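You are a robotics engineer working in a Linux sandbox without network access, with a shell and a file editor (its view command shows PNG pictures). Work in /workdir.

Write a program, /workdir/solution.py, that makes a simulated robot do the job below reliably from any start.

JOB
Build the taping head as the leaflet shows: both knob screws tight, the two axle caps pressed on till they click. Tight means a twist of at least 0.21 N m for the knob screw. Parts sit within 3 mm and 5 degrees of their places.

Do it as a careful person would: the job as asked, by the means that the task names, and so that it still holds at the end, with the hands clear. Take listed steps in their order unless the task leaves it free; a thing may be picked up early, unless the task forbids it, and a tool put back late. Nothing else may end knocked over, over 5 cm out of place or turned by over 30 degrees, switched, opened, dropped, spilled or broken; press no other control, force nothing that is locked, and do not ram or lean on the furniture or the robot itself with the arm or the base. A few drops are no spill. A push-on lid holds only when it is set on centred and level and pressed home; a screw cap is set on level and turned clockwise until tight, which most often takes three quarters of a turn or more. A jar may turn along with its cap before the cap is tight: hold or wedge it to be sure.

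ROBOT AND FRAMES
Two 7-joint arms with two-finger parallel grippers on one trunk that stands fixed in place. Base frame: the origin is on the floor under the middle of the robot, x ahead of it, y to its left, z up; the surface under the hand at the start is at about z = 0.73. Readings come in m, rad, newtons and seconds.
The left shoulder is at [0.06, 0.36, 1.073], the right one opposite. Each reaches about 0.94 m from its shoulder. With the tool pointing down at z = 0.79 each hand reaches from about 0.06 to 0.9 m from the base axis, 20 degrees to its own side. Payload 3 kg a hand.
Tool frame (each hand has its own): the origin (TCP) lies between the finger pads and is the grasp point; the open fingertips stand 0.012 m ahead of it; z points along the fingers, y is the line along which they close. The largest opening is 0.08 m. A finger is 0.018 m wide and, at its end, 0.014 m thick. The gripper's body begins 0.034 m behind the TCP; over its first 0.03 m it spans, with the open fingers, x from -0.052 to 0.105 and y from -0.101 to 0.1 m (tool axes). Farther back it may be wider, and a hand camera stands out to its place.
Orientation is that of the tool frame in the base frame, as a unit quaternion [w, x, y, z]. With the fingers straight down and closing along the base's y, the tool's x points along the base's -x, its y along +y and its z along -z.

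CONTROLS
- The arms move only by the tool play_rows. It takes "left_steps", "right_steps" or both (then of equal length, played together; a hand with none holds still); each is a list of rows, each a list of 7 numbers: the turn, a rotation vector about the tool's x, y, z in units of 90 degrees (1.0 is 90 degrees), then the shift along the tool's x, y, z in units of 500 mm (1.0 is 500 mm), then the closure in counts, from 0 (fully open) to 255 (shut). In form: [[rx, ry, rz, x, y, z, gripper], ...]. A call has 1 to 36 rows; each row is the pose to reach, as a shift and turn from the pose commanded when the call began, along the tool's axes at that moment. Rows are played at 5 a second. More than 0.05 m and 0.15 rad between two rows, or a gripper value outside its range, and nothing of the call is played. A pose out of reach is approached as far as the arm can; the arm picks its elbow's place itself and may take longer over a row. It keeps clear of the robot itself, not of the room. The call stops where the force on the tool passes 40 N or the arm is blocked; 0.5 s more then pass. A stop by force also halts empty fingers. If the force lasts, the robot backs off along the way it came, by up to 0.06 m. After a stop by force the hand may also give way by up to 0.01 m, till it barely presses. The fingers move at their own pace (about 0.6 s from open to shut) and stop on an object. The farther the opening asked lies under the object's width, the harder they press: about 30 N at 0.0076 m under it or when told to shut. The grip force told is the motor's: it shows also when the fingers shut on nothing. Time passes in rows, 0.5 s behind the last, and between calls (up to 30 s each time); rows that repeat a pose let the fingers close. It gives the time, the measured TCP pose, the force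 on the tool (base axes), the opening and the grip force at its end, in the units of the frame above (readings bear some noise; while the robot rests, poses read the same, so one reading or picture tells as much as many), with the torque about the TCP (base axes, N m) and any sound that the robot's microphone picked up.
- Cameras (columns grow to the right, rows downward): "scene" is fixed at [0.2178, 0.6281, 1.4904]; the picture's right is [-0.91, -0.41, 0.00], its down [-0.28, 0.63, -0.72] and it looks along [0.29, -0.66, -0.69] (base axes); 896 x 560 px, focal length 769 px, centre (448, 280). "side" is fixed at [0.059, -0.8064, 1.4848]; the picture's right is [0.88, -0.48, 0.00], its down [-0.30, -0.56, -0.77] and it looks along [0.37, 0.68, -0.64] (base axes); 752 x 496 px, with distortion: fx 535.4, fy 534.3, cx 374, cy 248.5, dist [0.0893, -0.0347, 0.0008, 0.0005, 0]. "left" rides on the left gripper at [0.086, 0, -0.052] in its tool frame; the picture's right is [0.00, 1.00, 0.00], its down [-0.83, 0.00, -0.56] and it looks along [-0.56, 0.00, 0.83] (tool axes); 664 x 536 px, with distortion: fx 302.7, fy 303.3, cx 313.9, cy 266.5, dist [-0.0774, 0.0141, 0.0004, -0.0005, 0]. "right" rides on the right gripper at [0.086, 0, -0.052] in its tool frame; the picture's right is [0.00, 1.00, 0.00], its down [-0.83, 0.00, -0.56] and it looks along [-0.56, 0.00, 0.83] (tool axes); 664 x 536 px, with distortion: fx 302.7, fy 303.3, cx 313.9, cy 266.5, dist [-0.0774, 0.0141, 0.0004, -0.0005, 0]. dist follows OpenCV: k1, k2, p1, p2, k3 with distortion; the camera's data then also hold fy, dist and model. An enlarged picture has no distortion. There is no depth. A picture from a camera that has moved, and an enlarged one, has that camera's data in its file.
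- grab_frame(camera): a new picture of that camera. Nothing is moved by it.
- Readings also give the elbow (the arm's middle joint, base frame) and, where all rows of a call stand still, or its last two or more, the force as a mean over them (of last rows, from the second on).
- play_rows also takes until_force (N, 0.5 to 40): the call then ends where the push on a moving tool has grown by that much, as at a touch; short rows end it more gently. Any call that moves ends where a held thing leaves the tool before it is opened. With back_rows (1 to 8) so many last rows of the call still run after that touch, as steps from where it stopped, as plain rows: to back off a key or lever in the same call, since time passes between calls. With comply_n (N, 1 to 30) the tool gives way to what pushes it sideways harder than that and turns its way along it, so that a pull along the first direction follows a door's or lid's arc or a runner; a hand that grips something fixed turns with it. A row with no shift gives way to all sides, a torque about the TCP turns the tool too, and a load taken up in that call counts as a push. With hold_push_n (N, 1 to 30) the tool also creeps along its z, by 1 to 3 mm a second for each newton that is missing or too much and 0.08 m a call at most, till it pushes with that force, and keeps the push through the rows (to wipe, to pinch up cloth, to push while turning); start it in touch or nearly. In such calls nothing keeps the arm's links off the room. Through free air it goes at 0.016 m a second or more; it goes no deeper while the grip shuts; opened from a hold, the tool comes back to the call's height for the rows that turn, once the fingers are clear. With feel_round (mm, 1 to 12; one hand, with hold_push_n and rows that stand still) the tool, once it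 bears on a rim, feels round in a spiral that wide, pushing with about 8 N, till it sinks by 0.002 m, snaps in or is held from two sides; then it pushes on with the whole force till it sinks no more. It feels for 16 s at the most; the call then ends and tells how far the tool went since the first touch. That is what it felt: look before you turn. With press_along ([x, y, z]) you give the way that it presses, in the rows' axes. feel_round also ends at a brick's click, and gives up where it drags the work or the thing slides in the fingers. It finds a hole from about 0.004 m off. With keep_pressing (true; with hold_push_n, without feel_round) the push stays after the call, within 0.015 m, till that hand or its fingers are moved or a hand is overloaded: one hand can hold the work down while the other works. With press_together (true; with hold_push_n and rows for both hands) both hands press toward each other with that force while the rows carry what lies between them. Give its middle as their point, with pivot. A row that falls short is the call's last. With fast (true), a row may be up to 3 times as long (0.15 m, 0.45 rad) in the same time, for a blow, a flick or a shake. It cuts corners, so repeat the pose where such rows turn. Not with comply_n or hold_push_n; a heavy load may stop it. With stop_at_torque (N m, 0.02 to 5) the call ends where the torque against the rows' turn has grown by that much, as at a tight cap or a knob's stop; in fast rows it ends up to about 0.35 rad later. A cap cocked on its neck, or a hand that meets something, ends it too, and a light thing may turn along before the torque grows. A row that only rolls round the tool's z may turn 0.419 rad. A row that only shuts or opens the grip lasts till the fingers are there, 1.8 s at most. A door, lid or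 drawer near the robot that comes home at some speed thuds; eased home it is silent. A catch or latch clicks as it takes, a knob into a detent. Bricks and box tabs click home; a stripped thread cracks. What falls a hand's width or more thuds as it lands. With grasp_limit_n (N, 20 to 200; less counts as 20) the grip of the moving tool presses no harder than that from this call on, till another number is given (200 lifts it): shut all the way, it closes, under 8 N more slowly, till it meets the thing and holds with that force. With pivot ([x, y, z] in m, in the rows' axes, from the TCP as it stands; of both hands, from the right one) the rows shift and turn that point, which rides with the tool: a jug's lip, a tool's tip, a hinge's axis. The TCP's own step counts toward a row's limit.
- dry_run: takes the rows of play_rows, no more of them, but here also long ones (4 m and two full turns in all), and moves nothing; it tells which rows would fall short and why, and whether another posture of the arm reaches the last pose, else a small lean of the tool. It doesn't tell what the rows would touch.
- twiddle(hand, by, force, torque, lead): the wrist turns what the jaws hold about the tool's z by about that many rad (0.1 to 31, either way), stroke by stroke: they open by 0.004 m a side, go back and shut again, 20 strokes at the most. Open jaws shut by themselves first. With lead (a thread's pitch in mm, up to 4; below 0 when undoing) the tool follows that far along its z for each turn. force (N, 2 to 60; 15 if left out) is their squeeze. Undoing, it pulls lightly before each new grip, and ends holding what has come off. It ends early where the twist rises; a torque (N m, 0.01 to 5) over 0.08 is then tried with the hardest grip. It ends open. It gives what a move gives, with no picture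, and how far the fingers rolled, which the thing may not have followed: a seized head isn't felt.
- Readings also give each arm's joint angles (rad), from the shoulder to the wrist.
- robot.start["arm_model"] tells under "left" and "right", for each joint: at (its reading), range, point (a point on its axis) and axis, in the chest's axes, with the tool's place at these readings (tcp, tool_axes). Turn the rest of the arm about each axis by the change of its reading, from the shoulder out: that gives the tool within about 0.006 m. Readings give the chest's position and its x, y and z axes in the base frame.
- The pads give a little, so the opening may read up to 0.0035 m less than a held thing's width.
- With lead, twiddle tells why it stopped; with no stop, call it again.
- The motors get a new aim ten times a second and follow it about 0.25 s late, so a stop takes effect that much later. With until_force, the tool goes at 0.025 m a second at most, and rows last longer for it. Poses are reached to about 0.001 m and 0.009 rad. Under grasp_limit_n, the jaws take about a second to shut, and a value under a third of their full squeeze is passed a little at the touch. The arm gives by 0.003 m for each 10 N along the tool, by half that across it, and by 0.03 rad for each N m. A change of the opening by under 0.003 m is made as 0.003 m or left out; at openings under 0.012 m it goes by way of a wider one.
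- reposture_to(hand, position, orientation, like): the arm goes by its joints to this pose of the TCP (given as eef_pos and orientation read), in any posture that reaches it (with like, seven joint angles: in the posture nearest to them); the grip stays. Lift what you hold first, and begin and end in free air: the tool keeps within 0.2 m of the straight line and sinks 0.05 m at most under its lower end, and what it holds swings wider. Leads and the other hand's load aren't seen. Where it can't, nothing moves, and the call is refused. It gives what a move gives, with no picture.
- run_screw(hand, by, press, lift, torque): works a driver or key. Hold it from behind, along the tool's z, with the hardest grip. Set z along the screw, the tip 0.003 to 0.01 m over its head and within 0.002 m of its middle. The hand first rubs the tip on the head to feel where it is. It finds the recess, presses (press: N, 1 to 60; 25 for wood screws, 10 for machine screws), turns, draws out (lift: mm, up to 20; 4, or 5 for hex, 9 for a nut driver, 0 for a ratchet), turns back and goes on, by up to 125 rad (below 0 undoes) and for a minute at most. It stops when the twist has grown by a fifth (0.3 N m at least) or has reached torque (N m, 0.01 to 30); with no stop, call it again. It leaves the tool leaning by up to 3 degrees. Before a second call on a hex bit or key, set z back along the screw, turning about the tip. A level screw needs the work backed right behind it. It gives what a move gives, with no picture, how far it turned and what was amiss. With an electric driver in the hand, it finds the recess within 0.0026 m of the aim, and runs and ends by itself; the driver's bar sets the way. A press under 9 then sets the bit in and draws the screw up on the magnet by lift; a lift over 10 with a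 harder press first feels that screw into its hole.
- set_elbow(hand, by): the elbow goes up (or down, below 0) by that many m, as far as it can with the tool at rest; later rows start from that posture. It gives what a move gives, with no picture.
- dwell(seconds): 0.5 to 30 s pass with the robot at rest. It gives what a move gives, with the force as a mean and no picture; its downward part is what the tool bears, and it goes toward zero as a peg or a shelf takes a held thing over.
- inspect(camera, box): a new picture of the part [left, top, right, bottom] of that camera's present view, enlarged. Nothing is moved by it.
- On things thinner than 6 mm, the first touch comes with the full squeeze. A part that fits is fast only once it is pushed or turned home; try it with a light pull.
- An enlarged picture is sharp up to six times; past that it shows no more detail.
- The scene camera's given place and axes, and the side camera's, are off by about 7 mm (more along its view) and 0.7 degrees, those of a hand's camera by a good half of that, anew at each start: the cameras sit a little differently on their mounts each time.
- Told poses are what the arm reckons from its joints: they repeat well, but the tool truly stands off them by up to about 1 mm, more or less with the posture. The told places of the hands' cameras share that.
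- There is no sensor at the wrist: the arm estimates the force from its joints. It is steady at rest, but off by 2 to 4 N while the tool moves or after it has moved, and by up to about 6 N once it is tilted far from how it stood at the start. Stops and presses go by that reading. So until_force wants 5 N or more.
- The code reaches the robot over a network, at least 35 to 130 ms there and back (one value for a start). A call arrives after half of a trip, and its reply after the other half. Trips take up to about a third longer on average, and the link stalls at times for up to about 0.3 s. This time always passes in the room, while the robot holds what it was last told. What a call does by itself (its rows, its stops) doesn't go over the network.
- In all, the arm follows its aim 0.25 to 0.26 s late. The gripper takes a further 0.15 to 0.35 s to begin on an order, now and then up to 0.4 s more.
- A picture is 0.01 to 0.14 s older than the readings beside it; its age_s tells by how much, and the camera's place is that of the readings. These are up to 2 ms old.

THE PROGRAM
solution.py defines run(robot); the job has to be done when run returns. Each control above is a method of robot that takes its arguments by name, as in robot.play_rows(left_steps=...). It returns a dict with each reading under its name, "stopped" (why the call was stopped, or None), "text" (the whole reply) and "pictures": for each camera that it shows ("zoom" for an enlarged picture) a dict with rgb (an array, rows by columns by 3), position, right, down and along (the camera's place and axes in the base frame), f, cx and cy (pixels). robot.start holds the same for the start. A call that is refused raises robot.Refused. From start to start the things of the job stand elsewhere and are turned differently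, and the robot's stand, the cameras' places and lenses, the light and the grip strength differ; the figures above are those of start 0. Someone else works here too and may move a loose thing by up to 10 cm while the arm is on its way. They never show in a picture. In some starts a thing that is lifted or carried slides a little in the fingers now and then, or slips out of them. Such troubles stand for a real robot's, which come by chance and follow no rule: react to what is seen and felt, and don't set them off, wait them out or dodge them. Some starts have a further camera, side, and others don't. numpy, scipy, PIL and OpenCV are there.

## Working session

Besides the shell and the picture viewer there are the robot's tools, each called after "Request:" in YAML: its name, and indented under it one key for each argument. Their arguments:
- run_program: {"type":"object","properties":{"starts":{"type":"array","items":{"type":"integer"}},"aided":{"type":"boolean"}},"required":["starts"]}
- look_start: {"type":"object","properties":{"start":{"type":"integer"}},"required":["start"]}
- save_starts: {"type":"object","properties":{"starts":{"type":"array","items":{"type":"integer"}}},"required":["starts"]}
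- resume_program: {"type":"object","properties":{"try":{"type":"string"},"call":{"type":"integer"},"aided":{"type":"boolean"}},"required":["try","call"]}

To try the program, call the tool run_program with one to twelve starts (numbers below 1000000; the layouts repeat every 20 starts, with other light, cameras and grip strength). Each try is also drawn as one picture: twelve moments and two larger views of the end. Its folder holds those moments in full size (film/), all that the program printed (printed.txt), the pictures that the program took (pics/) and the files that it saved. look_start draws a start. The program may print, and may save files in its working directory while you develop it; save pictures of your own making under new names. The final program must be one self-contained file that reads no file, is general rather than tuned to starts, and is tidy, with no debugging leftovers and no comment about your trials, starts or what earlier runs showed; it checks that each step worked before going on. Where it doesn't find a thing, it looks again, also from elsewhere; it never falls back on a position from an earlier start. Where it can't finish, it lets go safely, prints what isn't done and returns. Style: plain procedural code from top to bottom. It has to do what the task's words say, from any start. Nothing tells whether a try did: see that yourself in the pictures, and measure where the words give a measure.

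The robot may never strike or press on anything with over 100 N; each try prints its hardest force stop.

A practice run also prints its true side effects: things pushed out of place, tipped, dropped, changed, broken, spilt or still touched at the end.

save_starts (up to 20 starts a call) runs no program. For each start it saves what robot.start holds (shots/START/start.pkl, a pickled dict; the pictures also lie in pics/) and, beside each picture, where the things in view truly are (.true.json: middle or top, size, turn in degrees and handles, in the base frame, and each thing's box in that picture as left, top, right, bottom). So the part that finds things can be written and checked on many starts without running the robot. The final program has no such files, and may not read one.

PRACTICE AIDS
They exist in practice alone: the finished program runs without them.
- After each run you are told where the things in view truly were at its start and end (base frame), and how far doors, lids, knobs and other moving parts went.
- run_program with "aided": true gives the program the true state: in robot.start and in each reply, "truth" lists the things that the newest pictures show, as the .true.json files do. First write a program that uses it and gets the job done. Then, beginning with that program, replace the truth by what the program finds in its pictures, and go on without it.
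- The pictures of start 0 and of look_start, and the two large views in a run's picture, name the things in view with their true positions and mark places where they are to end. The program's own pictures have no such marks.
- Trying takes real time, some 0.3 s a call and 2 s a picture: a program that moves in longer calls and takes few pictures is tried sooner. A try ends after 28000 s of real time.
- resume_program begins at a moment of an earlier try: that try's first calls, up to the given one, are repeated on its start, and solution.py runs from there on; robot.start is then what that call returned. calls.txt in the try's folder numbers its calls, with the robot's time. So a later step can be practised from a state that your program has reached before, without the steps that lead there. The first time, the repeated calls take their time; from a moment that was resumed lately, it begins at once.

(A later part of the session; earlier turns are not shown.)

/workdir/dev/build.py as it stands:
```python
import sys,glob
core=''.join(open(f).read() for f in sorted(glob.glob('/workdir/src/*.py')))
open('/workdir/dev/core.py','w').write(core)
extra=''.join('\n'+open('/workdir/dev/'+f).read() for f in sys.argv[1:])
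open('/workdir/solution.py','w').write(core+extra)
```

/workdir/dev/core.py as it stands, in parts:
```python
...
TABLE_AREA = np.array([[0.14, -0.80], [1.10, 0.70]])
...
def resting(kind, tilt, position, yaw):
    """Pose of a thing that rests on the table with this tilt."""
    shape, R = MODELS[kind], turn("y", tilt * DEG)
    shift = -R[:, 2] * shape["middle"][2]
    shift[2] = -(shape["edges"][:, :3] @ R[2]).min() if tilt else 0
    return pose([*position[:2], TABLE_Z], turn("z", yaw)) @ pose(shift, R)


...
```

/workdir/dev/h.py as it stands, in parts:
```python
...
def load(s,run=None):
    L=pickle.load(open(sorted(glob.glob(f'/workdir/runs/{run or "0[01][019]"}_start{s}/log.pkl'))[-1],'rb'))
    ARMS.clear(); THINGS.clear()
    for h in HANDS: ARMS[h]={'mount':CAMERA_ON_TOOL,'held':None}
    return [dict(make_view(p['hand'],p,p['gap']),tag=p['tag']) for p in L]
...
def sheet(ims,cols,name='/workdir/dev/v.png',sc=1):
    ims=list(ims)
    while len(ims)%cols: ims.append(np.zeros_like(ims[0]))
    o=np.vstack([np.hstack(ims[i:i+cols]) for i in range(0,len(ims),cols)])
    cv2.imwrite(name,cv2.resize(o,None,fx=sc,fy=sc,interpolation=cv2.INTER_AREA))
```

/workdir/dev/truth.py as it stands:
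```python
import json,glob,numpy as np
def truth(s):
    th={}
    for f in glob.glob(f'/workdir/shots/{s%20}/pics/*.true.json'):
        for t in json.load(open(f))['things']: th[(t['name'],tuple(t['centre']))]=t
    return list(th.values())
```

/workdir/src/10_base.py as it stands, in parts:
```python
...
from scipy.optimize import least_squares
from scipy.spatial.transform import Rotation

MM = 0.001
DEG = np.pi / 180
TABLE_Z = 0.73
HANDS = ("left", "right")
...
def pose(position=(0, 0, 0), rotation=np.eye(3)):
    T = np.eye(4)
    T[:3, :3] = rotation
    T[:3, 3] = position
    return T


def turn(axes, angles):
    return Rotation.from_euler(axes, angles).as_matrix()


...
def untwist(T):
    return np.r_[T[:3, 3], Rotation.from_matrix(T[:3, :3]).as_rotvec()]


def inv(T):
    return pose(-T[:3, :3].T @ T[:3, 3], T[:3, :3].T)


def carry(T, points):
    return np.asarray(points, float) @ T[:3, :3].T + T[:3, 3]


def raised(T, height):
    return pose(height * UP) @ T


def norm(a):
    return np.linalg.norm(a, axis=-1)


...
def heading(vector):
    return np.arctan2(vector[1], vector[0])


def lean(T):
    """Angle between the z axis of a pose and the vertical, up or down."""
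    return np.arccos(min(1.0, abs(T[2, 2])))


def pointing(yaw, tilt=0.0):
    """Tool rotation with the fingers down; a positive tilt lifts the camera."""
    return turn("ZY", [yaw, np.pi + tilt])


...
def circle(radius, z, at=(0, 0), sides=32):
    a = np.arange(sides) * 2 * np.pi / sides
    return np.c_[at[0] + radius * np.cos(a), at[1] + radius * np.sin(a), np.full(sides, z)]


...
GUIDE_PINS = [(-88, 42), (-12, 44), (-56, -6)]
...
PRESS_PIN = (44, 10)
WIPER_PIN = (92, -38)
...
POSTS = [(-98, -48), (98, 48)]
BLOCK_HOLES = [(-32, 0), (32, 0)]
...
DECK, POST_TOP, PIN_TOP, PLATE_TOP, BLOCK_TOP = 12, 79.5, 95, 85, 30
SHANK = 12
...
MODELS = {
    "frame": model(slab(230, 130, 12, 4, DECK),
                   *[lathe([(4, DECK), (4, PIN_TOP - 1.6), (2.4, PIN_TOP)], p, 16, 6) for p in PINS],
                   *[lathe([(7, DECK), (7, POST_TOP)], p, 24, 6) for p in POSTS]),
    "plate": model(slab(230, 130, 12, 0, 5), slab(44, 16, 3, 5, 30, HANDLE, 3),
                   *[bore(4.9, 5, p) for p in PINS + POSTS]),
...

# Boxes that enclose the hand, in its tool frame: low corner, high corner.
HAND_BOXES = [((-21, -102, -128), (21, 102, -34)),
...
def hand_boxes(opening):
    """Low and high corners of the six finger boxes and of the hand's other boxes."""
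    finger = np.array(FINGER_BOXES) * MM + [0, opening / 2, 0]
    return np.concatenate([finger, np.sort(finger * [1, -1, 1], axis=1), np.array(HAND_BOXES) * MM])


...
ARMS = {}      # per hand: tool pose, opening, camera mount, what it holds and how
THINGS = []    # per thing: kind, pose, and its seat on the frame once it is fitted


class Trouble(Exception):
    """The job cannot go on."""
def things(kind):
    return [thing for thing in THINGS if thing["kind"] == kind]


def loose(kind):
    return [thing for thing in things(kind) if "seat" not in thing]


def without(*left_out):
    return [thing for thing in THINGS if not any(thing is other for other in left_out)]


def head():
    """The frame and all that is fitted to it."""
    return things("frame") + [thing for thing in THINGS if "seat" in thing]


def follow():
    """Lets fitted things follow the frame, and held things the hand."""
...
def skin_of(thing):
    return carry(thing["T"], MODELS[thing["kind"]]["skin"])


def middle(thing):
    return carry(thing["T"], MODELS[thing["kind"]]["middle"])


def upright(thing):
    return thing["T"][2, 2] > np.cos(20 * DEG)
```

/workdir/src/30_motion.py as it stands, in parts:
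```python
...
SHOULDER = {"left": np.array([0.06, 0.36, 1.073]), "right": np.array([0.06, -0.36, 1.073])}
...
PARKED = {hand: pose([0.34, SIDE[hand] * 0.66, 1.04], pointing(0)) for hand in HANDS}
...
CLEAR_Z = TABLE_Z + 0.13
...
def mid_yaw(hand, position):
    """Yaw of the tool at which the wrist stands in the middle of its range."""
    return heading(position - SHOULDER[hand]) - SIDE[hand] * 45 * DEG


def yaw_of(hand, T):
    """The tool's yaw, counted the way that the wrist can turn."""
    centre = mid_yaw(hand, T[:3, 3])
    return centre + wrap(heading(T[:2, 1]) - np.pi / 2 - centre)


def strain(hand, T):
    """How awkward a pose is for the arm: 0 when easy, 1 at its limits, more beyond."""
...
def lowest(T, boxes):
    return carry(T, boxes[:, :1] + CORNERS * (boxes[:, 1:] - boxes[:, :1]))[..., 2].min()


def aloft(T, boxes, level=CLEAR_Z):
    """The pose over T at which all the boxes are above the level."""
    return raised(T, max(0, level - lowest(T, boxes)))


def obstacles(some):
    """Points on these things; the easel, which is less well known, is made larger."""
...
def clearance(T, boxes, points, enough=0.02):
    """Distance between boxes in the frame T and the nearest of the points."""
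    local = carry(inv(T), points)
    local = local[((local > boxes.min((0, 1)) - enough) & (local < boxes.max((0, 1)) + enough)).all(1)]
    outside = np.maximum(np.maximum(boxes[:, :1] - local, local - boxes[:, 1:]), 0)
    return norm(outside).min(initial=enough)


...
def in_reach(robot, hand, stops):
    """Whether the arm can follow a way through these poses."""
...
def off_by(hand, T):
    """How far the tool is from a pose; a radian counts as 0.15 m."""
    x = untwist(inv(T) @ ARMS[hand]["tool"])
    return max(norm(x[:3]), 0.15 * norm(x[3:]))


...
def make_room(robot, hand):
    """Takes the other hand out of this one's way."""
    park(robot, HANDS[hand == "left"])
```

View /workdir/dev/v.png

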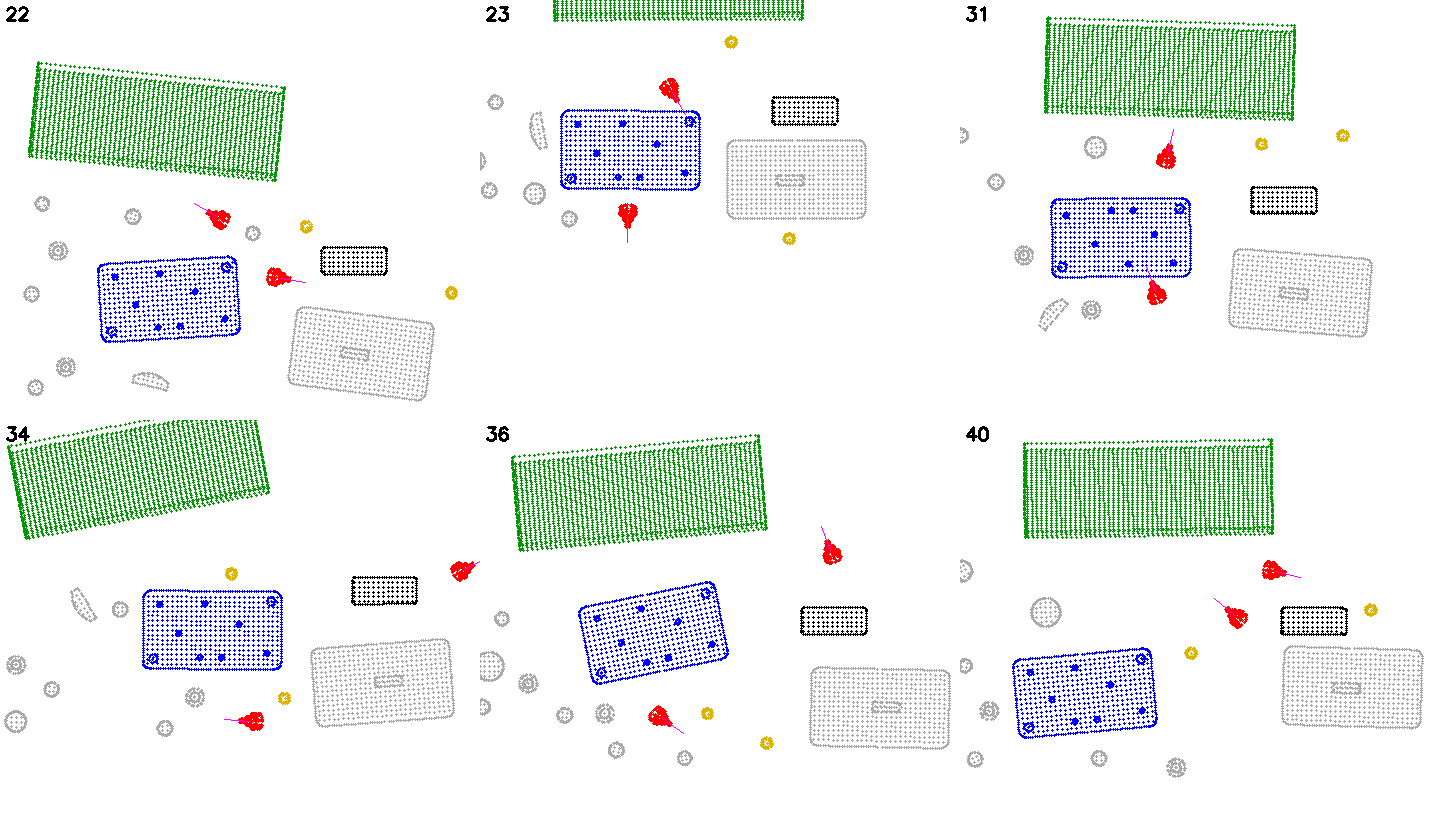

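```bash
cd /workdir; cat > src/40_plan.py <<'E'


# ---------------------------------------------------------------- planning

# How each kind is held: its width between the pads, the point that the pads'
# ends close on, and the height on it that the fingertips have to stay above.
HOLDS = {"guide": (24, (0, 0, 51), 0), "wiper": (34, (0, 0, 51), 0), "press": (48, (0, 0, 44), 0),
         "sleeve": (22, (0, 0, 53), 0), "chute": (21, (0, 1.5, 51), 0), "plate": (16, (0, -2, 15), 8),
         "lower bush": (15.8, (0, 0, 12), 6.5), "upper bush": (30, (0, 0, 16), 10.5),
         "screw": (27.6, (0, 0, 27), 16), "cap": (18, (0, 0, 8), 2.5)}
ROUND = set(HOLDS) - {"chute", "plate"}
SPINS = [pose(rotation=turn("z", a * DEG)) for a in range(0, 360, 10)]


def opening_for(kind, grip):
    """How far the jaws open to pass round a thing."""
    points = carry(inv(grip), MODELS[kind]["skin"])
    in_the_way = (np.abs(points[:, 0]) < 0.011) & (points[:, 2] < 0.012) & (np.abs(points[:, 1]) < 0.034)
    return 2 * np.abs(points[in_the_way, 1]).max() + 0.012


def grips_for(kind, T, askew=False):
    """Tool poses, in a thing's frame, by which it can be taken as it stands or lies."""
    _, point, floor = HOLDS[kind]
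    if upright(T):
        T, yaw, level = np.eye(4), 0.0, floor * MM
        turns = itertools.product((0,) if kind in ROUND else (0, 180), (0, 15, -15, 30, -25, 45))
    else:
        yaw, level = heading(T[:3, 2]), TABLE_Z + 2 * MM
        turns = list(itertools.product((0, 180), (-45, -35, -25, -15, 0, 15, 25, 35, 45)))
        if askew:
            turns += itertools.product([a for a in range(0, 360, 15) if a % 180], (0, -20, 20, 40))
    tools = [pose(carry(T, np.array(point) * MM), pointing(yaw + a * DEG, tilt * DEG)) @ pose([0, 0, -0.006])
             for a, tilt in turns]
    return [inv(T) @ aloft(tool, hand_boxes(0)[:1], level) for tool in tools]


def room_cost(tool, boxes, points):
    """What it costs to have the hand here: nothing upright in the clear, endless where it would touch."""
    if lean(tool) > 52 * DEG or lowest(tool, boxes[6:]) < TABLE_Z + 0.006 or lowest(tool, boxes) < TABLE_Z + MM:
        return np.inf
    room = min(clearance(raised(tool, 0.004), boxes[:6], points), clearance(tool, boxes[6:], points))
    return 0.012 / room - 0.6 + (lean(tool) / (30 * DEG)) ** 2 if room > 0.003 else np.inf


def arm_cost(hand, tool):
    effort = max(strain(hand, tool), strain(hand, raised(tool, max(0, CLEAR_Z + 0.03 - tool[2, 3]))))
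    turning = abs(yaw_of(hand, tool) - mid_yaw(hand, tool[:3, 3]))
    return 2 * effort ** 2 + 0.1 * turning if effort < 1.1 else np.inf


def rated(kind, poses, grip, others):
    """For each hand, the poses of a thing at which this grip is possible, the cheapest first."""
    boxes, points = hand_boxes(opening_for(kind, grip)), obstacles(others)
    skew = 0 if kind not in ROUND else 4 * abs(grip[2, 1])
    choices = {hand: [] for hand in HANDS}
    for place in poses:
        near = points[norm(points[:, :2] - place[:2, 3]) < 0.3]
        for T in [place @ spin for spin in SPINS] if kind in ROUND and upright(place) else [place]:
            room = room_cost(T @ grip, boxes, near) + skew
            for hand in HANDS if room < np.inf else ():
                choices[hand].append((room + arm_cost(hand, T @ grip), T))
    return {hand: sorted((c for c in choices[hand] if c[0] < np.inf), key=lambda c: c[0]) for hand in HANDS}


def options(kind, starts, goals, others, straight=False):
    """Ways to take a thing from a start to a goal, as (hand, grip, rated starts, rated goals)."""
    ways = []
    for grip in grips_for(kind, starts[0], askew=not upright(goals[0])):
        if not straight or lean(grip) < DEG:
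            takes = rated(kind, starts, grip, others)
            if any(takes.values()):
                puts = rated(kind, goals, grip, others)
                ways += [(hand, grip, takes[hand], puts[hand]) for hand in HANDS if takes[hand] and puts[hand]]
    return ways


def unlike(choices):
    """The choices that differ clearly from the first."""
    first = choices[0][1]
    return [(cost, T) for cost, T in choices
            if norm(T[:3, 3] - first[:3, 3]) > 0.02 or norm(untwist(inv(first) @ T)[3:]) > 25 * DEG]


def visit(T, grip):
    """The tool's way down to a thing at T and up again."""
    over = raised(T, max(0, CLEAR_Z - T[2, 3])) @ grip
    return [over, T @ grip, over]


def choose(robot, candidates, goals, straight=False):
    """The easiest way within reach to take one of the things to a goal: thing, hand and tool pose."""
    ways = [(thing, *way) for thing in candidates if goals
            for way in options(thing["kind"], [thing["T"]], goals, without(thing), straight)]
    for _ in range(30):
        ways = [way for way in ways if way[3] and way[4]]
        if not ways:
            break
        ways.sort(key=lambda w: w[3][0][0] + w[4][0][0] + 0.3 * (off_by(w[1], PARKED[w[1]]) < 0.03))
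        thing, hand, grip, takes, puts = ways[0]
        make_room(robot, hand)
        if not in_reach(robot, hand, visit(takes[0][1], grip)):
            takes[:] = unlike(takes)
        elif not in_reach(robot, hand, visit(takes[0][1], grip) + visit(puts[0][1], grip)):
            puts[:] = unlike(puts)
        else:
            return thing, hand, takes[0][1] @ grip
    return None


def free_places(thing, tilt):
    """Roomy poses for a thing on the part of the table that is known to bear things."""
    kind = thing["kind"]
    points = obstacles(THINGS)[::3]
    grid = np.array(list(itertools.product(*(np.arange(a, b, 0.02) for a, b in TABLE_AREA.T))))
    grid = grid[[cv2.pointPolygonTest(TABLE["outline"], tuple(p), True) > 0.02 for p in grid]]
    room = cKDTree(points[:, :2]).query(grid)[0]
    far = np.max([norm(grid - SHOULDER[hand][:2]) for hand in HANDS], axis=0)
    merit = np.minimum(room, 0.11) - 0.1 * np.maximum(0, far - 0.68)
    spots = []
    for spot in grid[np.argsort(-merit)][:np.sum(room > 0.045)]:
        if len(spots) < 8 and all(norm(spot - other) > 0.07 for other in spots):
            spots.append(spot)
    yaws = [0] if kind in ROUND and not tilt else range(0, 360, 30)
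    bounds = np.array([[MODELS[kind]["skin"].min(0), MODELS[kind]["skin"].max(0)]])
    poses = [resting(kind, tilt, spot, yaw * DEG) for spot in spots for yaw in yaws]
    return [T for T in poses if clearance(T, bounds, obstacles(without(thing))) > 0.015]


def stopovers(thing, tilt, goals, straight=False):
    """Free places from which a thing is easily taken on to a goal."""
    places = free_places(thing, tilt)
    ways = options(thing["kind"], places, goals, without(thing), straight) if places and goals else []
    totals = [(cost + puts[0][0], T) for _, _, takes, puts in ways for cost, T in takes]
    least = min((total for total, _ in totals), default=0)
    return [place for place in places if any(total < least + 1.5 and np.allclose(T[:, 2:], place[:, 2:])
                                             and (thing["kind"] in ROUND or np.allclose(T, place))
                                             for total, T in totals)]


def next_move(robot, kind, seat):
    """What to do next to get a part of this kind on its seat.

    That is the move itself where it can be made. Else the part is stood up or
    taken to a better place first, or a neighbour is taken out of its way.
    Gives thing, hand, tool pose, the goals and the thing that they lie on.
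    """
    frame, straight = head()[0], kind == "screw"
    goals = [frame["T"] @ seat]
    plan = choose(robot, loose(kind), goals, straight)
    if plan:
        return *plan, goals, frame
    for thing in sorted(loose(kind), key=lambda thing: not upright(thing["T"])):
        if kind == "screw" and not upright(thing["T"]):
            host = things("block")[0]
            stands = [host["T"] @ pose(np.array([*hole, BLOCK_TOP - SHANK]) * MM) for hole in BLOCK_HOLES]
            stands = [T for T in stands if all(norm(other["T"][:3, 3] - T[:3, 3]) > 0.01 for other in things(kind))]
        else:
            host, stands = None, stopovers(thing, 0, goals, straight)
        plan = choose(robot, [thing], stands)
        if plan:
            return *plan, stands, host
        if not upright(thing["T"]):
            places = stopovers(thing, np.arccos(thing["T"][2, 2]) / DEG, stands)
            plan = choose(robot, [thing], places)
            if plan:
                return *plan, places, None
    for thing in loose(kind):
        for blocker in blockers(thing):
            places = free_places(blocker, 0 if upright(blocker["T"]) else np.arccos(blocker["T"][2, 2]) / DEG)
            places = [T for T in places if norm(T[:2, 3] - thing["T"][:2, 3]) > 0.14]
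            plan = choose(robot, [blocker], places)
            if plan:
                return *plan, places, None
    raise Trouble(f"no way was found to take the {NAMES[kind]} to its place")


def blockers(thing):
    """The loose neighbours of a thing, first those without which it could be taken."""
    def cost_without(neighbour):
        grips = grips_for(thing["kind"], thing["T"])
        takes = (rated(thing["kind"], [thing["T"]], grip, without(thing, neighbour)) for grip in grips)
        return min((choices[0][0] for take in takes for choices in take.values() if choices), default=np.inf)

    def distance(neighbour):
        return norm(skin_of(neighbour)[:, :2] - middle(thing)[:2]).min()

    near = [other for other in without(thing, *head()) if other["kind"] in HOLDS and distance(other) < 0.11]
    return sorted(near, key=lambda other: (cost_without(other), distance(other)))
E
python - <<'E'
p='/workdir/src/10_base.py'; s=open(p).read()
s=s.replace('''def upright(thing):
    return thing["T"][2, 2] > np.cos(20 * DEG)''','''def upright(T):
    return T[2, 2] > np.cos(20 * DEG)''')
s=s.replace("from scipy.spatial.transform","from scipy.spatial import cKDTree\nfrom scipy.spatial.transform")
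s=s.replace('''once it is fitted
''','''once it is fitted
TABLE = {}     # the outline round all that stood on the table at first
''')
s=s.replace('''# Boxes that enclose''','''NAMES = {"frame": "head frame", "plate": "cover plate", "block": "screw block", "guide": "guide roller",
         "wiper": "wiper roller", "press": "press roller", "sleeve": "spacer sleeve", "chute": "tape chute",
         "lower bush": "lower flanged bush", "upper bush": "upper flanged bush", "screw": "knob screw",
         "cap": "axle cap"}

# Boxes that enclose''')
open(p,'w').write(s)
E
python dev/build.py e5.py; cd dev; cat > t8.py <<'E'
from h import *
core.in_reach=lambda *a:True; core.make_room=lambda *a:None; core.off_by=lambda *a:1
def seat(p,z): return pose(np.array([*p,z])*MM)
STEPS=[('lower bush',seat(PRESS_PIN,12),42),('press',seat(PRESS_PIN,17),1),('upper bush',seat(PRESS_PIN,61),3.5)]+[('guide',seat(p,12),1) for p in GUIDE_PINS]+[('wiper',seat(WIPER_PIN,12),1),('chute',seat((-2,-46),12),1)]+[('sleeve',seat(p,12),1) for p in POSTS]+[('plate',seat((0,0),80),1)]+[('screw',seat(p,73),0) for p in POSTS]+[('cap',seat(p,85),0) for p in (PRESS_PIN,WIPER_PIN)]
for s in sys.argv[1].split(','):
    THINGS[:]=pickle.load(open(f'things_{s}.pkl','rb')); t0=time.time(); out=[]
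    TABLE['outline']=cv2.convexHull(np.float32(obstacles(THINGS)[:,:2]))
    for k,S,drop in STEPS:
        for i in range(6):
            try: t,h,tool,goals,host=next_move(None,k,raised(S,drop*MM))
            except Trouble: out.append(k.upper()+'!!'); loose(k)[0]['seat']=S; follow(); break
            grip=inv(t['T'])@tool; c,g=rated(t['kind'],goals,grip,without(t))[h][0]
            c0=room_cost(tool,hand_boxes(opening_for(t['kind'],grip)),obstacles(without(t)))+arm_cost(h,tool)
            d=f"{t['kind']} {h[0]} {c0:.1f}+{c:.1f} t{lean(tool)/DEG:.0f}/{lean(g@grip)/DEG:.0f}"
            if abs(grip[2,1])>0.01: d+=f' skew{np.arcsin(abs(grip[2,1]))/DEG:.0f}'
            if host is head()[0]:
                if c+c0>2.5: out.append(d)
                t['seat']=S; follow(); break
            if host is None: out.append(d+f"->{g[:2,3]}")
            elif c+c0>5.5: out.append(d)
            t['T']=g
        else: out.append(k+' LOOP'); loose(k)[0]['seat']=S; follow()
    print(s,'; '.join(out),f'{time.time()-t0:.0f}s')
E
(python t8.py 21,22,23,24,25,26,27,28,29,30 > /tmp/a.txt 2>&1 & python t8.py 31,32,33,34,35,36,37,38,39,40 > /tmp/b.txt 2>&1; wait); cat /tmp/a.txt /tmp/b.txt
```

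```text
21 screw r 1.4+0.0 t0/0->[0.408 0.206]; cap r 1.3+2.0 t25/25 9s
22 CHUTE!!; screw r 0.9+0.0 t0/0->[0.46  0.164]; SCREW!! 9s
23 guide l 0.0+0.0 t0/0->[0.7  0.36]; sleeve l 0.0+0.0 t0/0->[0.62 0.3 ]; CHUTE!!; screw l 1.4+0.7 t25/25->[0.56  0.196]; screw r 5.3+3.8 t20/20 skew52->[0.568 0.194]; cap r 1.3+1.5 t15/15 13s
24  5s
25 upper bush r 1.3+1.7 t15/15; screw r 1.9+0.0 t0/0->[0.44  0.136] 6s
26 CAP!! 6s
27 sleeve r 0.0+0.0 t0/0->[0.52 0.14] 7s
28 chute l 0.3+0.1 t0/0->[0.56 0.14]; cap l 1.6+2.0 t25/25 6s
29 chute r 0.0+3.4 t0/0 5s
30 screw l 1.8+0.0 t0/0->[0.32  0.044] 7s
31 lower bush r 1.3+1.4 t25/25; SCREW!!; cap r 1.6+1.5 t15/15 6s
32 screw r 1.6+0.0 t0/0->[ 0.432 -0.334] 7s
33 chute l 0.0+0.1 t0/0->[0.54 0.36] 6s
34 upper bush r 0.8+1.7 t15/15; screw l 0.7+2.3 t20/20 skew27->[0.406 0.268]; cap r 1.9+2.2 t30/30 7s
35 upper bush l 1.8+1.8 t0/0 5s
36 screw l 1.9+0.7 t25/25->[0.488 0.186] 7s
37 screw r 3.2+2.7 t25/41; CAP!! 6s
38 upper bush l 0.8+1.7 t15/15 5s
39 chute l 0.4+0.3 t15/15->[0.46 0.16]; screw r 2.2+3.8 t15/50; CAP!! 7s
40 upper bush l 0.9+1.7 t15/15; screw r 0.3+1.8 t0/0 skew27->[ 0.42  -0.296] 6s
```

```bash
cd /workdir/dev; cat > t9.py <<'E'
from h import *
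def seat(p,z): return pose(np.array([*p,z])*MM)
ims=[]
for s in sys.argv[1].split(','):
    THINGS[:]=pickle.load(open(f'things_{s}.pkl','rb'))
    THINGS[:]=[t for t in THINGS if t['kind'] in('frame','block','easel','screw','cap','plate')]
    things('plate')[0]['seat']=seat((0,0),80); follow()
    im=np.full((330,400,3),255,np.uint8)
    px=lambda p:np.int32(np.c_[(0.15-p[:,1])*600,(0.75-p[:,0])*600])
    for t in THINGS:
        P=skin_of(t)
        col={'screw':(0,0,255),'cap':(0,180,220),'frame':(255,0,0),'block':(0,0,0),'easel':(0,150,0)}.get(t['kind'],(170,170,170))
        for u,v in px(P): cv2.circle(im,(u,v),1,col,-1)
    for t in loose('screw')+loose('cap'):
        if t['kind']=='screw': a=px(np.array([carry(t['T'],[0,0,-0.03]),middle(t)])); cv2.line(im,a[0],a[1],(255,0,255),1)
        R=[rated(t['kind'],[t['T']],g,without(t)) for g in grips_for(t['kind'],t['T'],True)]
        b=min([r[h][0][0] for r in R for h in HANDS if r[h]] or [99])
        if b>3: print(s,t['kind'],middle(t)[:2],b,'local',carry(inv(head()[0]['T']),middle(t))[:2]*1000,'easel',carry(inv(things('easel')[0]['T']),middle(t))*1000)
    cv2.putText(im,s,(5,20),0,0.6,(0,0,0),2); ims.append(im)
sheet(ims,3)
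E
python t9.py 22,23,31,26,37,39
```

```text
22 screw [ 0.538 -0.161] 99 local [ 86.935 132.562] easel [-176.848 -114.495   62.88 ]
23 screw [ 0.746 -0.12 ] 8.489995468323118 local [69.139 96.514] easel [-203.229   11.42   106.886]
31 screw [ 0.642 -0.146] 3.8125495654632173 local [ -77.988 -137.885] easel [-174.58    -0.305   58.704]
26 cap [ 0.557 -0.   ] 99 local [-48.535 148.527] easel [-170.819  -38.408   48.424]
37 cap [ 0.533 -0.084] 99 local [-13.929 124.202] easel [-185.658  -37.279   74.715]
39 cap [ 0.586 -0.133] 99 local [ 78.4   129.874] easel [-177.481    5.513   60.039]
```

View /workdir/dev/v.png

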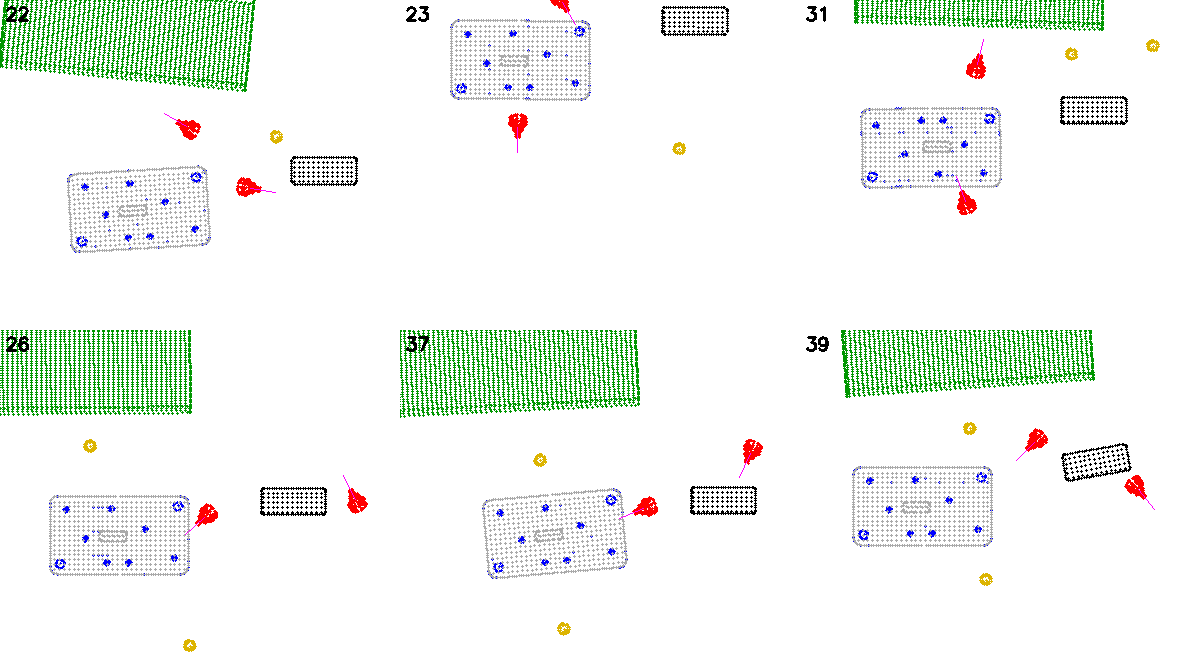

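```bash
cd /workdir && ls . src dev runs && wc -l src/* && cat src/10_base.py
```

```text
.:
dev
pics
runs
shots
solution.py
src
start0

dev:
a.png
b.png
build.py
c.png
cal6.pkl
cal6b.pkl
cal_21.pkl
cal_22.pkl
cal_23.pkl
cal_24.pkl
cal_25.pkl
cal_26.pkl
cal_27.pkl
cal_28.pkl
cal_29.pkl
cal_30.pkl
cal_31.pkl
cal_32.pkl
cal_33.pkl
cal_34.pkl
cal_35.pkl
cal_36.pkl
cal_37.pkl
cal_38.pkl
cal_39.pkl
cal_40.pkl
camchk.py
core.py
e1.py
e2.py
e3.py
e4.py
e5.py
g1.py
g2.py
g3.py
g4.py
g5.py
g6.py
h.py
leaf.png
leaf_s.png
lib0.py
m0.png
m1.png
m12.png
m16.png
m4.png
m8.png
mont.py
reach.py
show.py
show2.py
stitch.py
t1.py
t2.py
t3.py
t4.py
t5.py
t6.py
t7.py
t8.py
t9.py
tab.py
tab.txt
things_21.pkl
things_22.pkl
things_23.pkl
things_24.pkl
things_25.pkl
things_26.pkl
things_27.pkl
things_28.pkl
things_29.pkl
things_30.pkl
things_31.pkl
things_32.pkl
things_33.pkl
things_34.pkl
things_35.pkl
things_36.pkl
things_37.pkl
things_38.pkl
things_39.pkl
things_40.pkl
truth.py
v.png
v2.png
vis0.py

runs:
002_start0
003_start0
004_start0
005_start0
006_start0
007_start0
008_start0
009_start21
009_start22
009_start23
009_start24
010_start25
010_start26
010_start27
010_start28
010_start29
010_start30
010_start31
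010_start32
011_start33
011_start34
011_start35
011_start36
011_start37
011_start38
011_start39
011_start40

src:
10_base.py
20_vision.py
25_find.py
30_motion.py
40_plan.py
  269 src/10_base.py
  183 src/20_vision.py
  176 src/25_find.py
  196 src/30_motion.py
  189 src/40_plan.py
 1013 total
"""Builds the taping head of the leaflet.

The parts are found and measured by fitting edge models to the pictures of the
hand cameras. Every part is looked at before it is taken, again in the fingers
over its seat, and once more after it has been let go.
Poses are 4 x 4 matrices in metres; the models are written in millimetres.
"""
import itertools

import cv2
import numpy as np
from scipy.optimize import least_squares
from scipy.spatial import cKDTree
from scipy.spatial.transform import Rotation

MM = 0.001
DEG = np.pi / 180
TABLE_Z = 0.73
HANDS = ("left", "right")
UP = np.array([0.0, 0.0, 1.0])


# ---------------------------------------------------------------- geometry

def pose(position=(0, 0, 0), rotation=np.eye(3)):
    T = np.eye(4)
    T[:3, :3] = rotation
    T[:3, 3] = position
    return T


def turn(axes, angles):
    return Rotation.from_euler(axes, angles).as_matrix()


def twist(x):
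    return pose(x[:3], Rotation.from_rotvec(x[3:]).as_matrix())


def untwist(T):
    return np.r_[T[:3, 3], Rotation.from_matrix(T[:3, :3]).as_rotvec()]


def inv(T):
    return pose(-T[:3, :3].T @ T[:3, 3], T[:3, :3].T)


def carry(T, points):
    return np.asarray(points, float) @ T[:3, :3].T + T[:3, 3]


def raised(T, height):
    return pose(height * UP) @ T


def norm(a):
    return np.linalg.norm(a, axis=-1)


def unit(a):
    return a / np.maximum(norm(a), 1e-12)[..., None]


def wrap(angle):
    return (angle + np.pi) % (2 * np.pi) - np.pi


def heading(vector):
    return np.arctan2(vector[1], vector[0])


def lean(T):
    """Angle between the z axis of a pose and the vertical, up or down."""
    return np.arccos(min(1.0, abs(T[2, 2])))


def pointing(yaw, tilt=0.0):
    """Tool rotation with the fingers down; a positive tilt lifts the camera."""
    return turn("ZY", [yaw, np.pi + tilt])


# ------------------------------------------------------------------ models
# A piece is (edges, planes). A row of edges holds a point, the edge's
# direction, the normals of the two faces that meet there, and its type.

SMOOTH, CREASE, BORE = 0, 1, 2


def circle(radius, z, at=(0, 0), sides=32):
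    a = np.arange(sides) * 2 * np.pi / sides
    return np.c_[at[0] + radius * np.cos(a), at[1] + radius * np.sin(a), np.full(sides, z)]


def rounded(length, width, radius, z, at=(0, 0), steps=4):
    corners = []
    for k, (sx, sy) in enumerate([(1, 1), (-1, 1), (-1, -1), (1, -1)]):
        a = np.linspace(k, k + 1, steps) * np.pi / 2
        corners.append(np.c_[at[0] + sx * (length / 2 - radius) + radius * np.cos(a),
                             at[1] + sy * (width / 2 - radius) + radius * np.sin(a), np.full(steps, z)])
    return np.vstack(corners)


def edge_points(a, b, face_a, face_b, step):
    a, b, face_a, face_b = (q.reshape(-1, 3) for q in (a, b, face_a, face_b))
    counts = np.maximum(1, np.round(norm(b - a) / step)).astype(int)
    i = np.repeat(np.arange(len(a)), counts)
    along = np.concatenate([(np.arange(n) + 0.5) / n for n in counts])[:, None]
    kind = np.where((face_a * face_b).sum(1) < np.cos(40 * DEG), CREASE, SMOOTH)
    return np.c_[a[i] + along * (b - a)[i], unit(b - a)[i], face_a[i], face_b[i], kind[i]]


def solid(rings, step=3.0):
    """Convex body through level rings of points, from bottom to top."""
    rings = np.array(rings, float)
    following = np.roll(rings, -1, 1)
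    sides = unit(np.cross(following[:-1] - rings[:-1], rings[1:] - rings[:-1]))
    lid = np.broadcast_to(UP, sides[:1].shape)
    faces = np.concatenate([-lid, sides, lid])
    edges = np.vstack([edge_points(rings, following, faces[:-1], faces[1:], step),
                       edge_points(rings[:-1], rings[1:], np.roll(sides, 1, 1), sides, step)])
    offsets = np.r_[(sides * rings[:-1]).sum(2).ravel(), -rings[0, 0, 2], rings[-1, 0, 2]]
    return edges, np.c_[np.vstack([sides.reshape(-1, 3), -UP, UP]), offsets]


def lathe(profile, at=(0, 0), sides=32, step=3.0):
    return solid([circle(r, z, at, sides) for r, z in profile], step)


def slab(length, width, radius, bottom, top, at=(0, 0), step=4.0):
    return solid([rounded(length, width, radius, z, at) for z in (bottom, top)], step)


def bore(radius, z, at=(0, 0), facing=1):
    points = circle(radius, z, at, 20)
    normal = np.broadcast_to(facing * UP, points.shape)
    along = unit(np.cross(UP, points - [*at, z]))
    return np.c_[points, along, normal, normal, np.full(len(points), BORE)], None


def tube(radius, height, hole):
    profile = [(radius - 0.8, 0), (radius, 0.8), (radius, height - 0.8), (radius - 0.8, height)]
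    return [lathe(profile), bore(hole, height - 1.5), bore(hole, 1.5, facing=-1)]


def skin(edges, planes):
    """Points all over a piece: its edges, and a grid on its top face."""
    low, high = edges[:, :3].min(0), edges[:, :3].max(0)
    x, y = np.meshgrid(np.arange(low[0], high[0], 8.0), np.arange(low[1], high[1], 8.0))
    grid = np.c_[x.ravel(), y.ravel(), np.full(x.size, high[2])]
    grid = grid[(grid @ planes[:, :3].T <= planes[:, 3] + 0.01).all(1)]
    points = np.vstack([edges[:, :3], grid])
    return points[np.unique(np.round(points / 4), axis=0, return_index=True)[1]]


def model(*pieces):
    edges = np.vstack([e for e, _ in pieces])
    edges[:, :3] *= MM
    bodies = [(e, p) for e, p in pieces if p is not None]
    low, high = edges[:, :3].min(0), edges[:, :3].max(0)
    return {"edges": edges, "planes": [p * [1, 1, 1, MM] for _, p in bodies],
            "skin": np.vstack([skin(e, p) for e, p in bodies]) * MM,
            "middle": (low + high) / 2, "radius": norm(edges[:, :3] - (low + high) / 2).max(),
            "height": high[2]}


GUIDE_PINS = [(-88, 42), (-12, 44), (-56, -6)]
CHUTE_PINS = [(-20, -46), (16, -46)]
PRESS_PIN = (44, 10)
WIPER_PIN = (92, -38)
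PINS = GUIDE_PINS + CHUTE_PINS + [PRESS_PIN, WIPER_PIN]
POSTS = [(-98, -48), (98, 48)]
BLOCK_HOLES = [(-32, 0), (32, 0)]
HANDLE = (-10, -2)
DECK, POST_TOP, PIN_TOP, PLATE_TOP, BLOCK_TOP = 12, 79.5, 95, 85, 30
SHANK = 12
CHUTE_OUTLINE = [(-29, -9), (29, -9)] + [(x, 12 - 9.6 * (x / 29) ** 2) for x in np.linspace(29, -29, 9)]

MODELS = {
    "frame": model(slab(230, 130, 12, 4, DECK),
                   *[lathe([(4, DECK), (4, PIN_TOP - 1.6), (2.4, PIN_TOP)], p, 16, 6) for p in PINS],
                   *[lathe([(7, DECK), (7, POST_TOP)], p, 24, 6) for p in POSTS]),
    "plate": model(slab(230, 130, 12, 0, 5), slab(44, 16, 3, 5, 30, HANDLE, 3),
                   *[bore(4.9, 5, p) for p in PINS + POSTS]),
    "block": model(slab(108, 44, 4, 0, BLOCK_TOP), *[bore(4.7, BLOCK_TOP - 1, p) for p in BLOCK_HOLES]),
    "easel": model(slab(293, 412, 1, -12, 0, step=8)),
    "guide": model(*tube(12, 66, 4.4)),
    "wiper": model(*tube(17, 66, 4.4)),
    "press": model(*tube(24, 57, 8.4)),
    "sleeve": model(*tube(11, 68, 7.45)),
    "lower bush": model(lathe([(14.2, 0), (15, 0.8), (15, 4.2), (14.2, 5)]),
                        lathe([(7.9, 5), (7.9, 17.2), (7.1, 18)]), bore(4.4, 16.8), bore(4.4, 1.2, facing=-1)),
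    "upper bush": model(lathe([(14.2, 13), (15, 13.8), (15, 17.2), (14.2, 18)]),
                        lathe([(7.1, 0), (7.9, 0.8), (7.9, 13)]), bore(4.4, 16.8), bore(4.4, 1.2, facing=-1)),
    "chute": model(solid([np.c_[CHUTE_OUTLINE, np.full(11, z)] for z in (0, 66)]),
                   *[bore(4.45, z, (x, 0), f) for x in (-18, 18) for z, f in ((64.7, 1), (1.3, -1))]),
    "screw": model(lathe([(3.6, 0), (3.6, SHANK)], sides=16, step=2), lathe([(8, SHANK), (8, 21.5)], step=2),
                   lathe([(12.3, 21.5), (13.8, 23), (13.8, 33.5), (12.3, 35)], step=2)),
    "cap": model(lathe([(9, 0), (9, 13), (6, 16)], step=2)),
}

NAMES = {"frame": "head frame", "plate": "cover plate", "block": "screw block", "guide": "guide roller",
         "wiper": "wiper roller", "press": "press roller", "sleeve": "spacer sleeve", "chute": "tape chute",
         "lower bush": "lower flanged bush", "upper bush": "upper flanged bush", "screw": "knob screw",
         "cap": "axle cap"}

# Boxes that enclose the hand, in its tool frame: low corner, high corner.
HAND_BOXES = [((-21, -102, -128), (21, 102, -34)),
              ((-53, -18, -82), (-21, 18, -42)),
              ((73, -16, -84), (108, 16, -47)),
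              ((21, -8, -100), (80, 8, -64)),
              ((-50, -50, -160), (50, 50, -95)),
              ((-75, -75, -290), (75, 75, -150))]
FINGER_BOXES = [((-9, 0, -10), (9, 15, 12)), ((-10, 3, -18), (10, 21, -10)), ((-11, 8, -34), (11, 27, -18))]


def hand_boxes(opening):
    """Low and high corners of the six finger boxes and of the hand's other boxes."""
    finger = np.array(FINGER_BOXES) * MM + [0, opening / 2, 0]
    return np.concatenate([finger, np.sort(finger * [1, -1, 1], axis=1), np.array(HAND_BOXES) * MM])


# ------------------------------------------------------------------- state

ARMS = {}      # per hand: tool pose, opening, camera mount, what it holds and how
THINGS = []    # per thing: kind, pose, and its seat on the frame once it is fitted
TABLE = {}     # the outline round all that stood on the table at first


class Trouble(Exception):
    """The job cannot go on."""


def things(kind):
    return [thing for thing in THINGS if thing["kind"] == kind]


def loose(kind):
    return [thing for thing in things(kind) if "seat" not in thing]


def without(*left_out):
    return [thing for thing in THINGS if not any(thing is other for other in left_out)]


def head():
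    """The frame and all that is fitted to it."""
    return things("frame") + [thing for thing in THINGS if "seat" in thing]


def follow():
    """Lets fitted things follow the frame, and held things the hand."""
    for thing in THINGS:
        if "seat" in thing:
            thing["T"] = head()[0]["T"] @ thing["seat"]
    for arm in ARMS.values():
        if arm["held"]:
            arm["held"]["T"] = arm["tool"] @ inv(arm["grip"])


def skin_of(thing):
    return carry(thing["T"], MODELS[thing["kind"]]["skin"])


def middle(thing):
    return carry(thing["T"], MODELS[thing["kind"]]["middle"])


def upright(T):
    return T[2, 2] > np.cos(20 * DEG)
```

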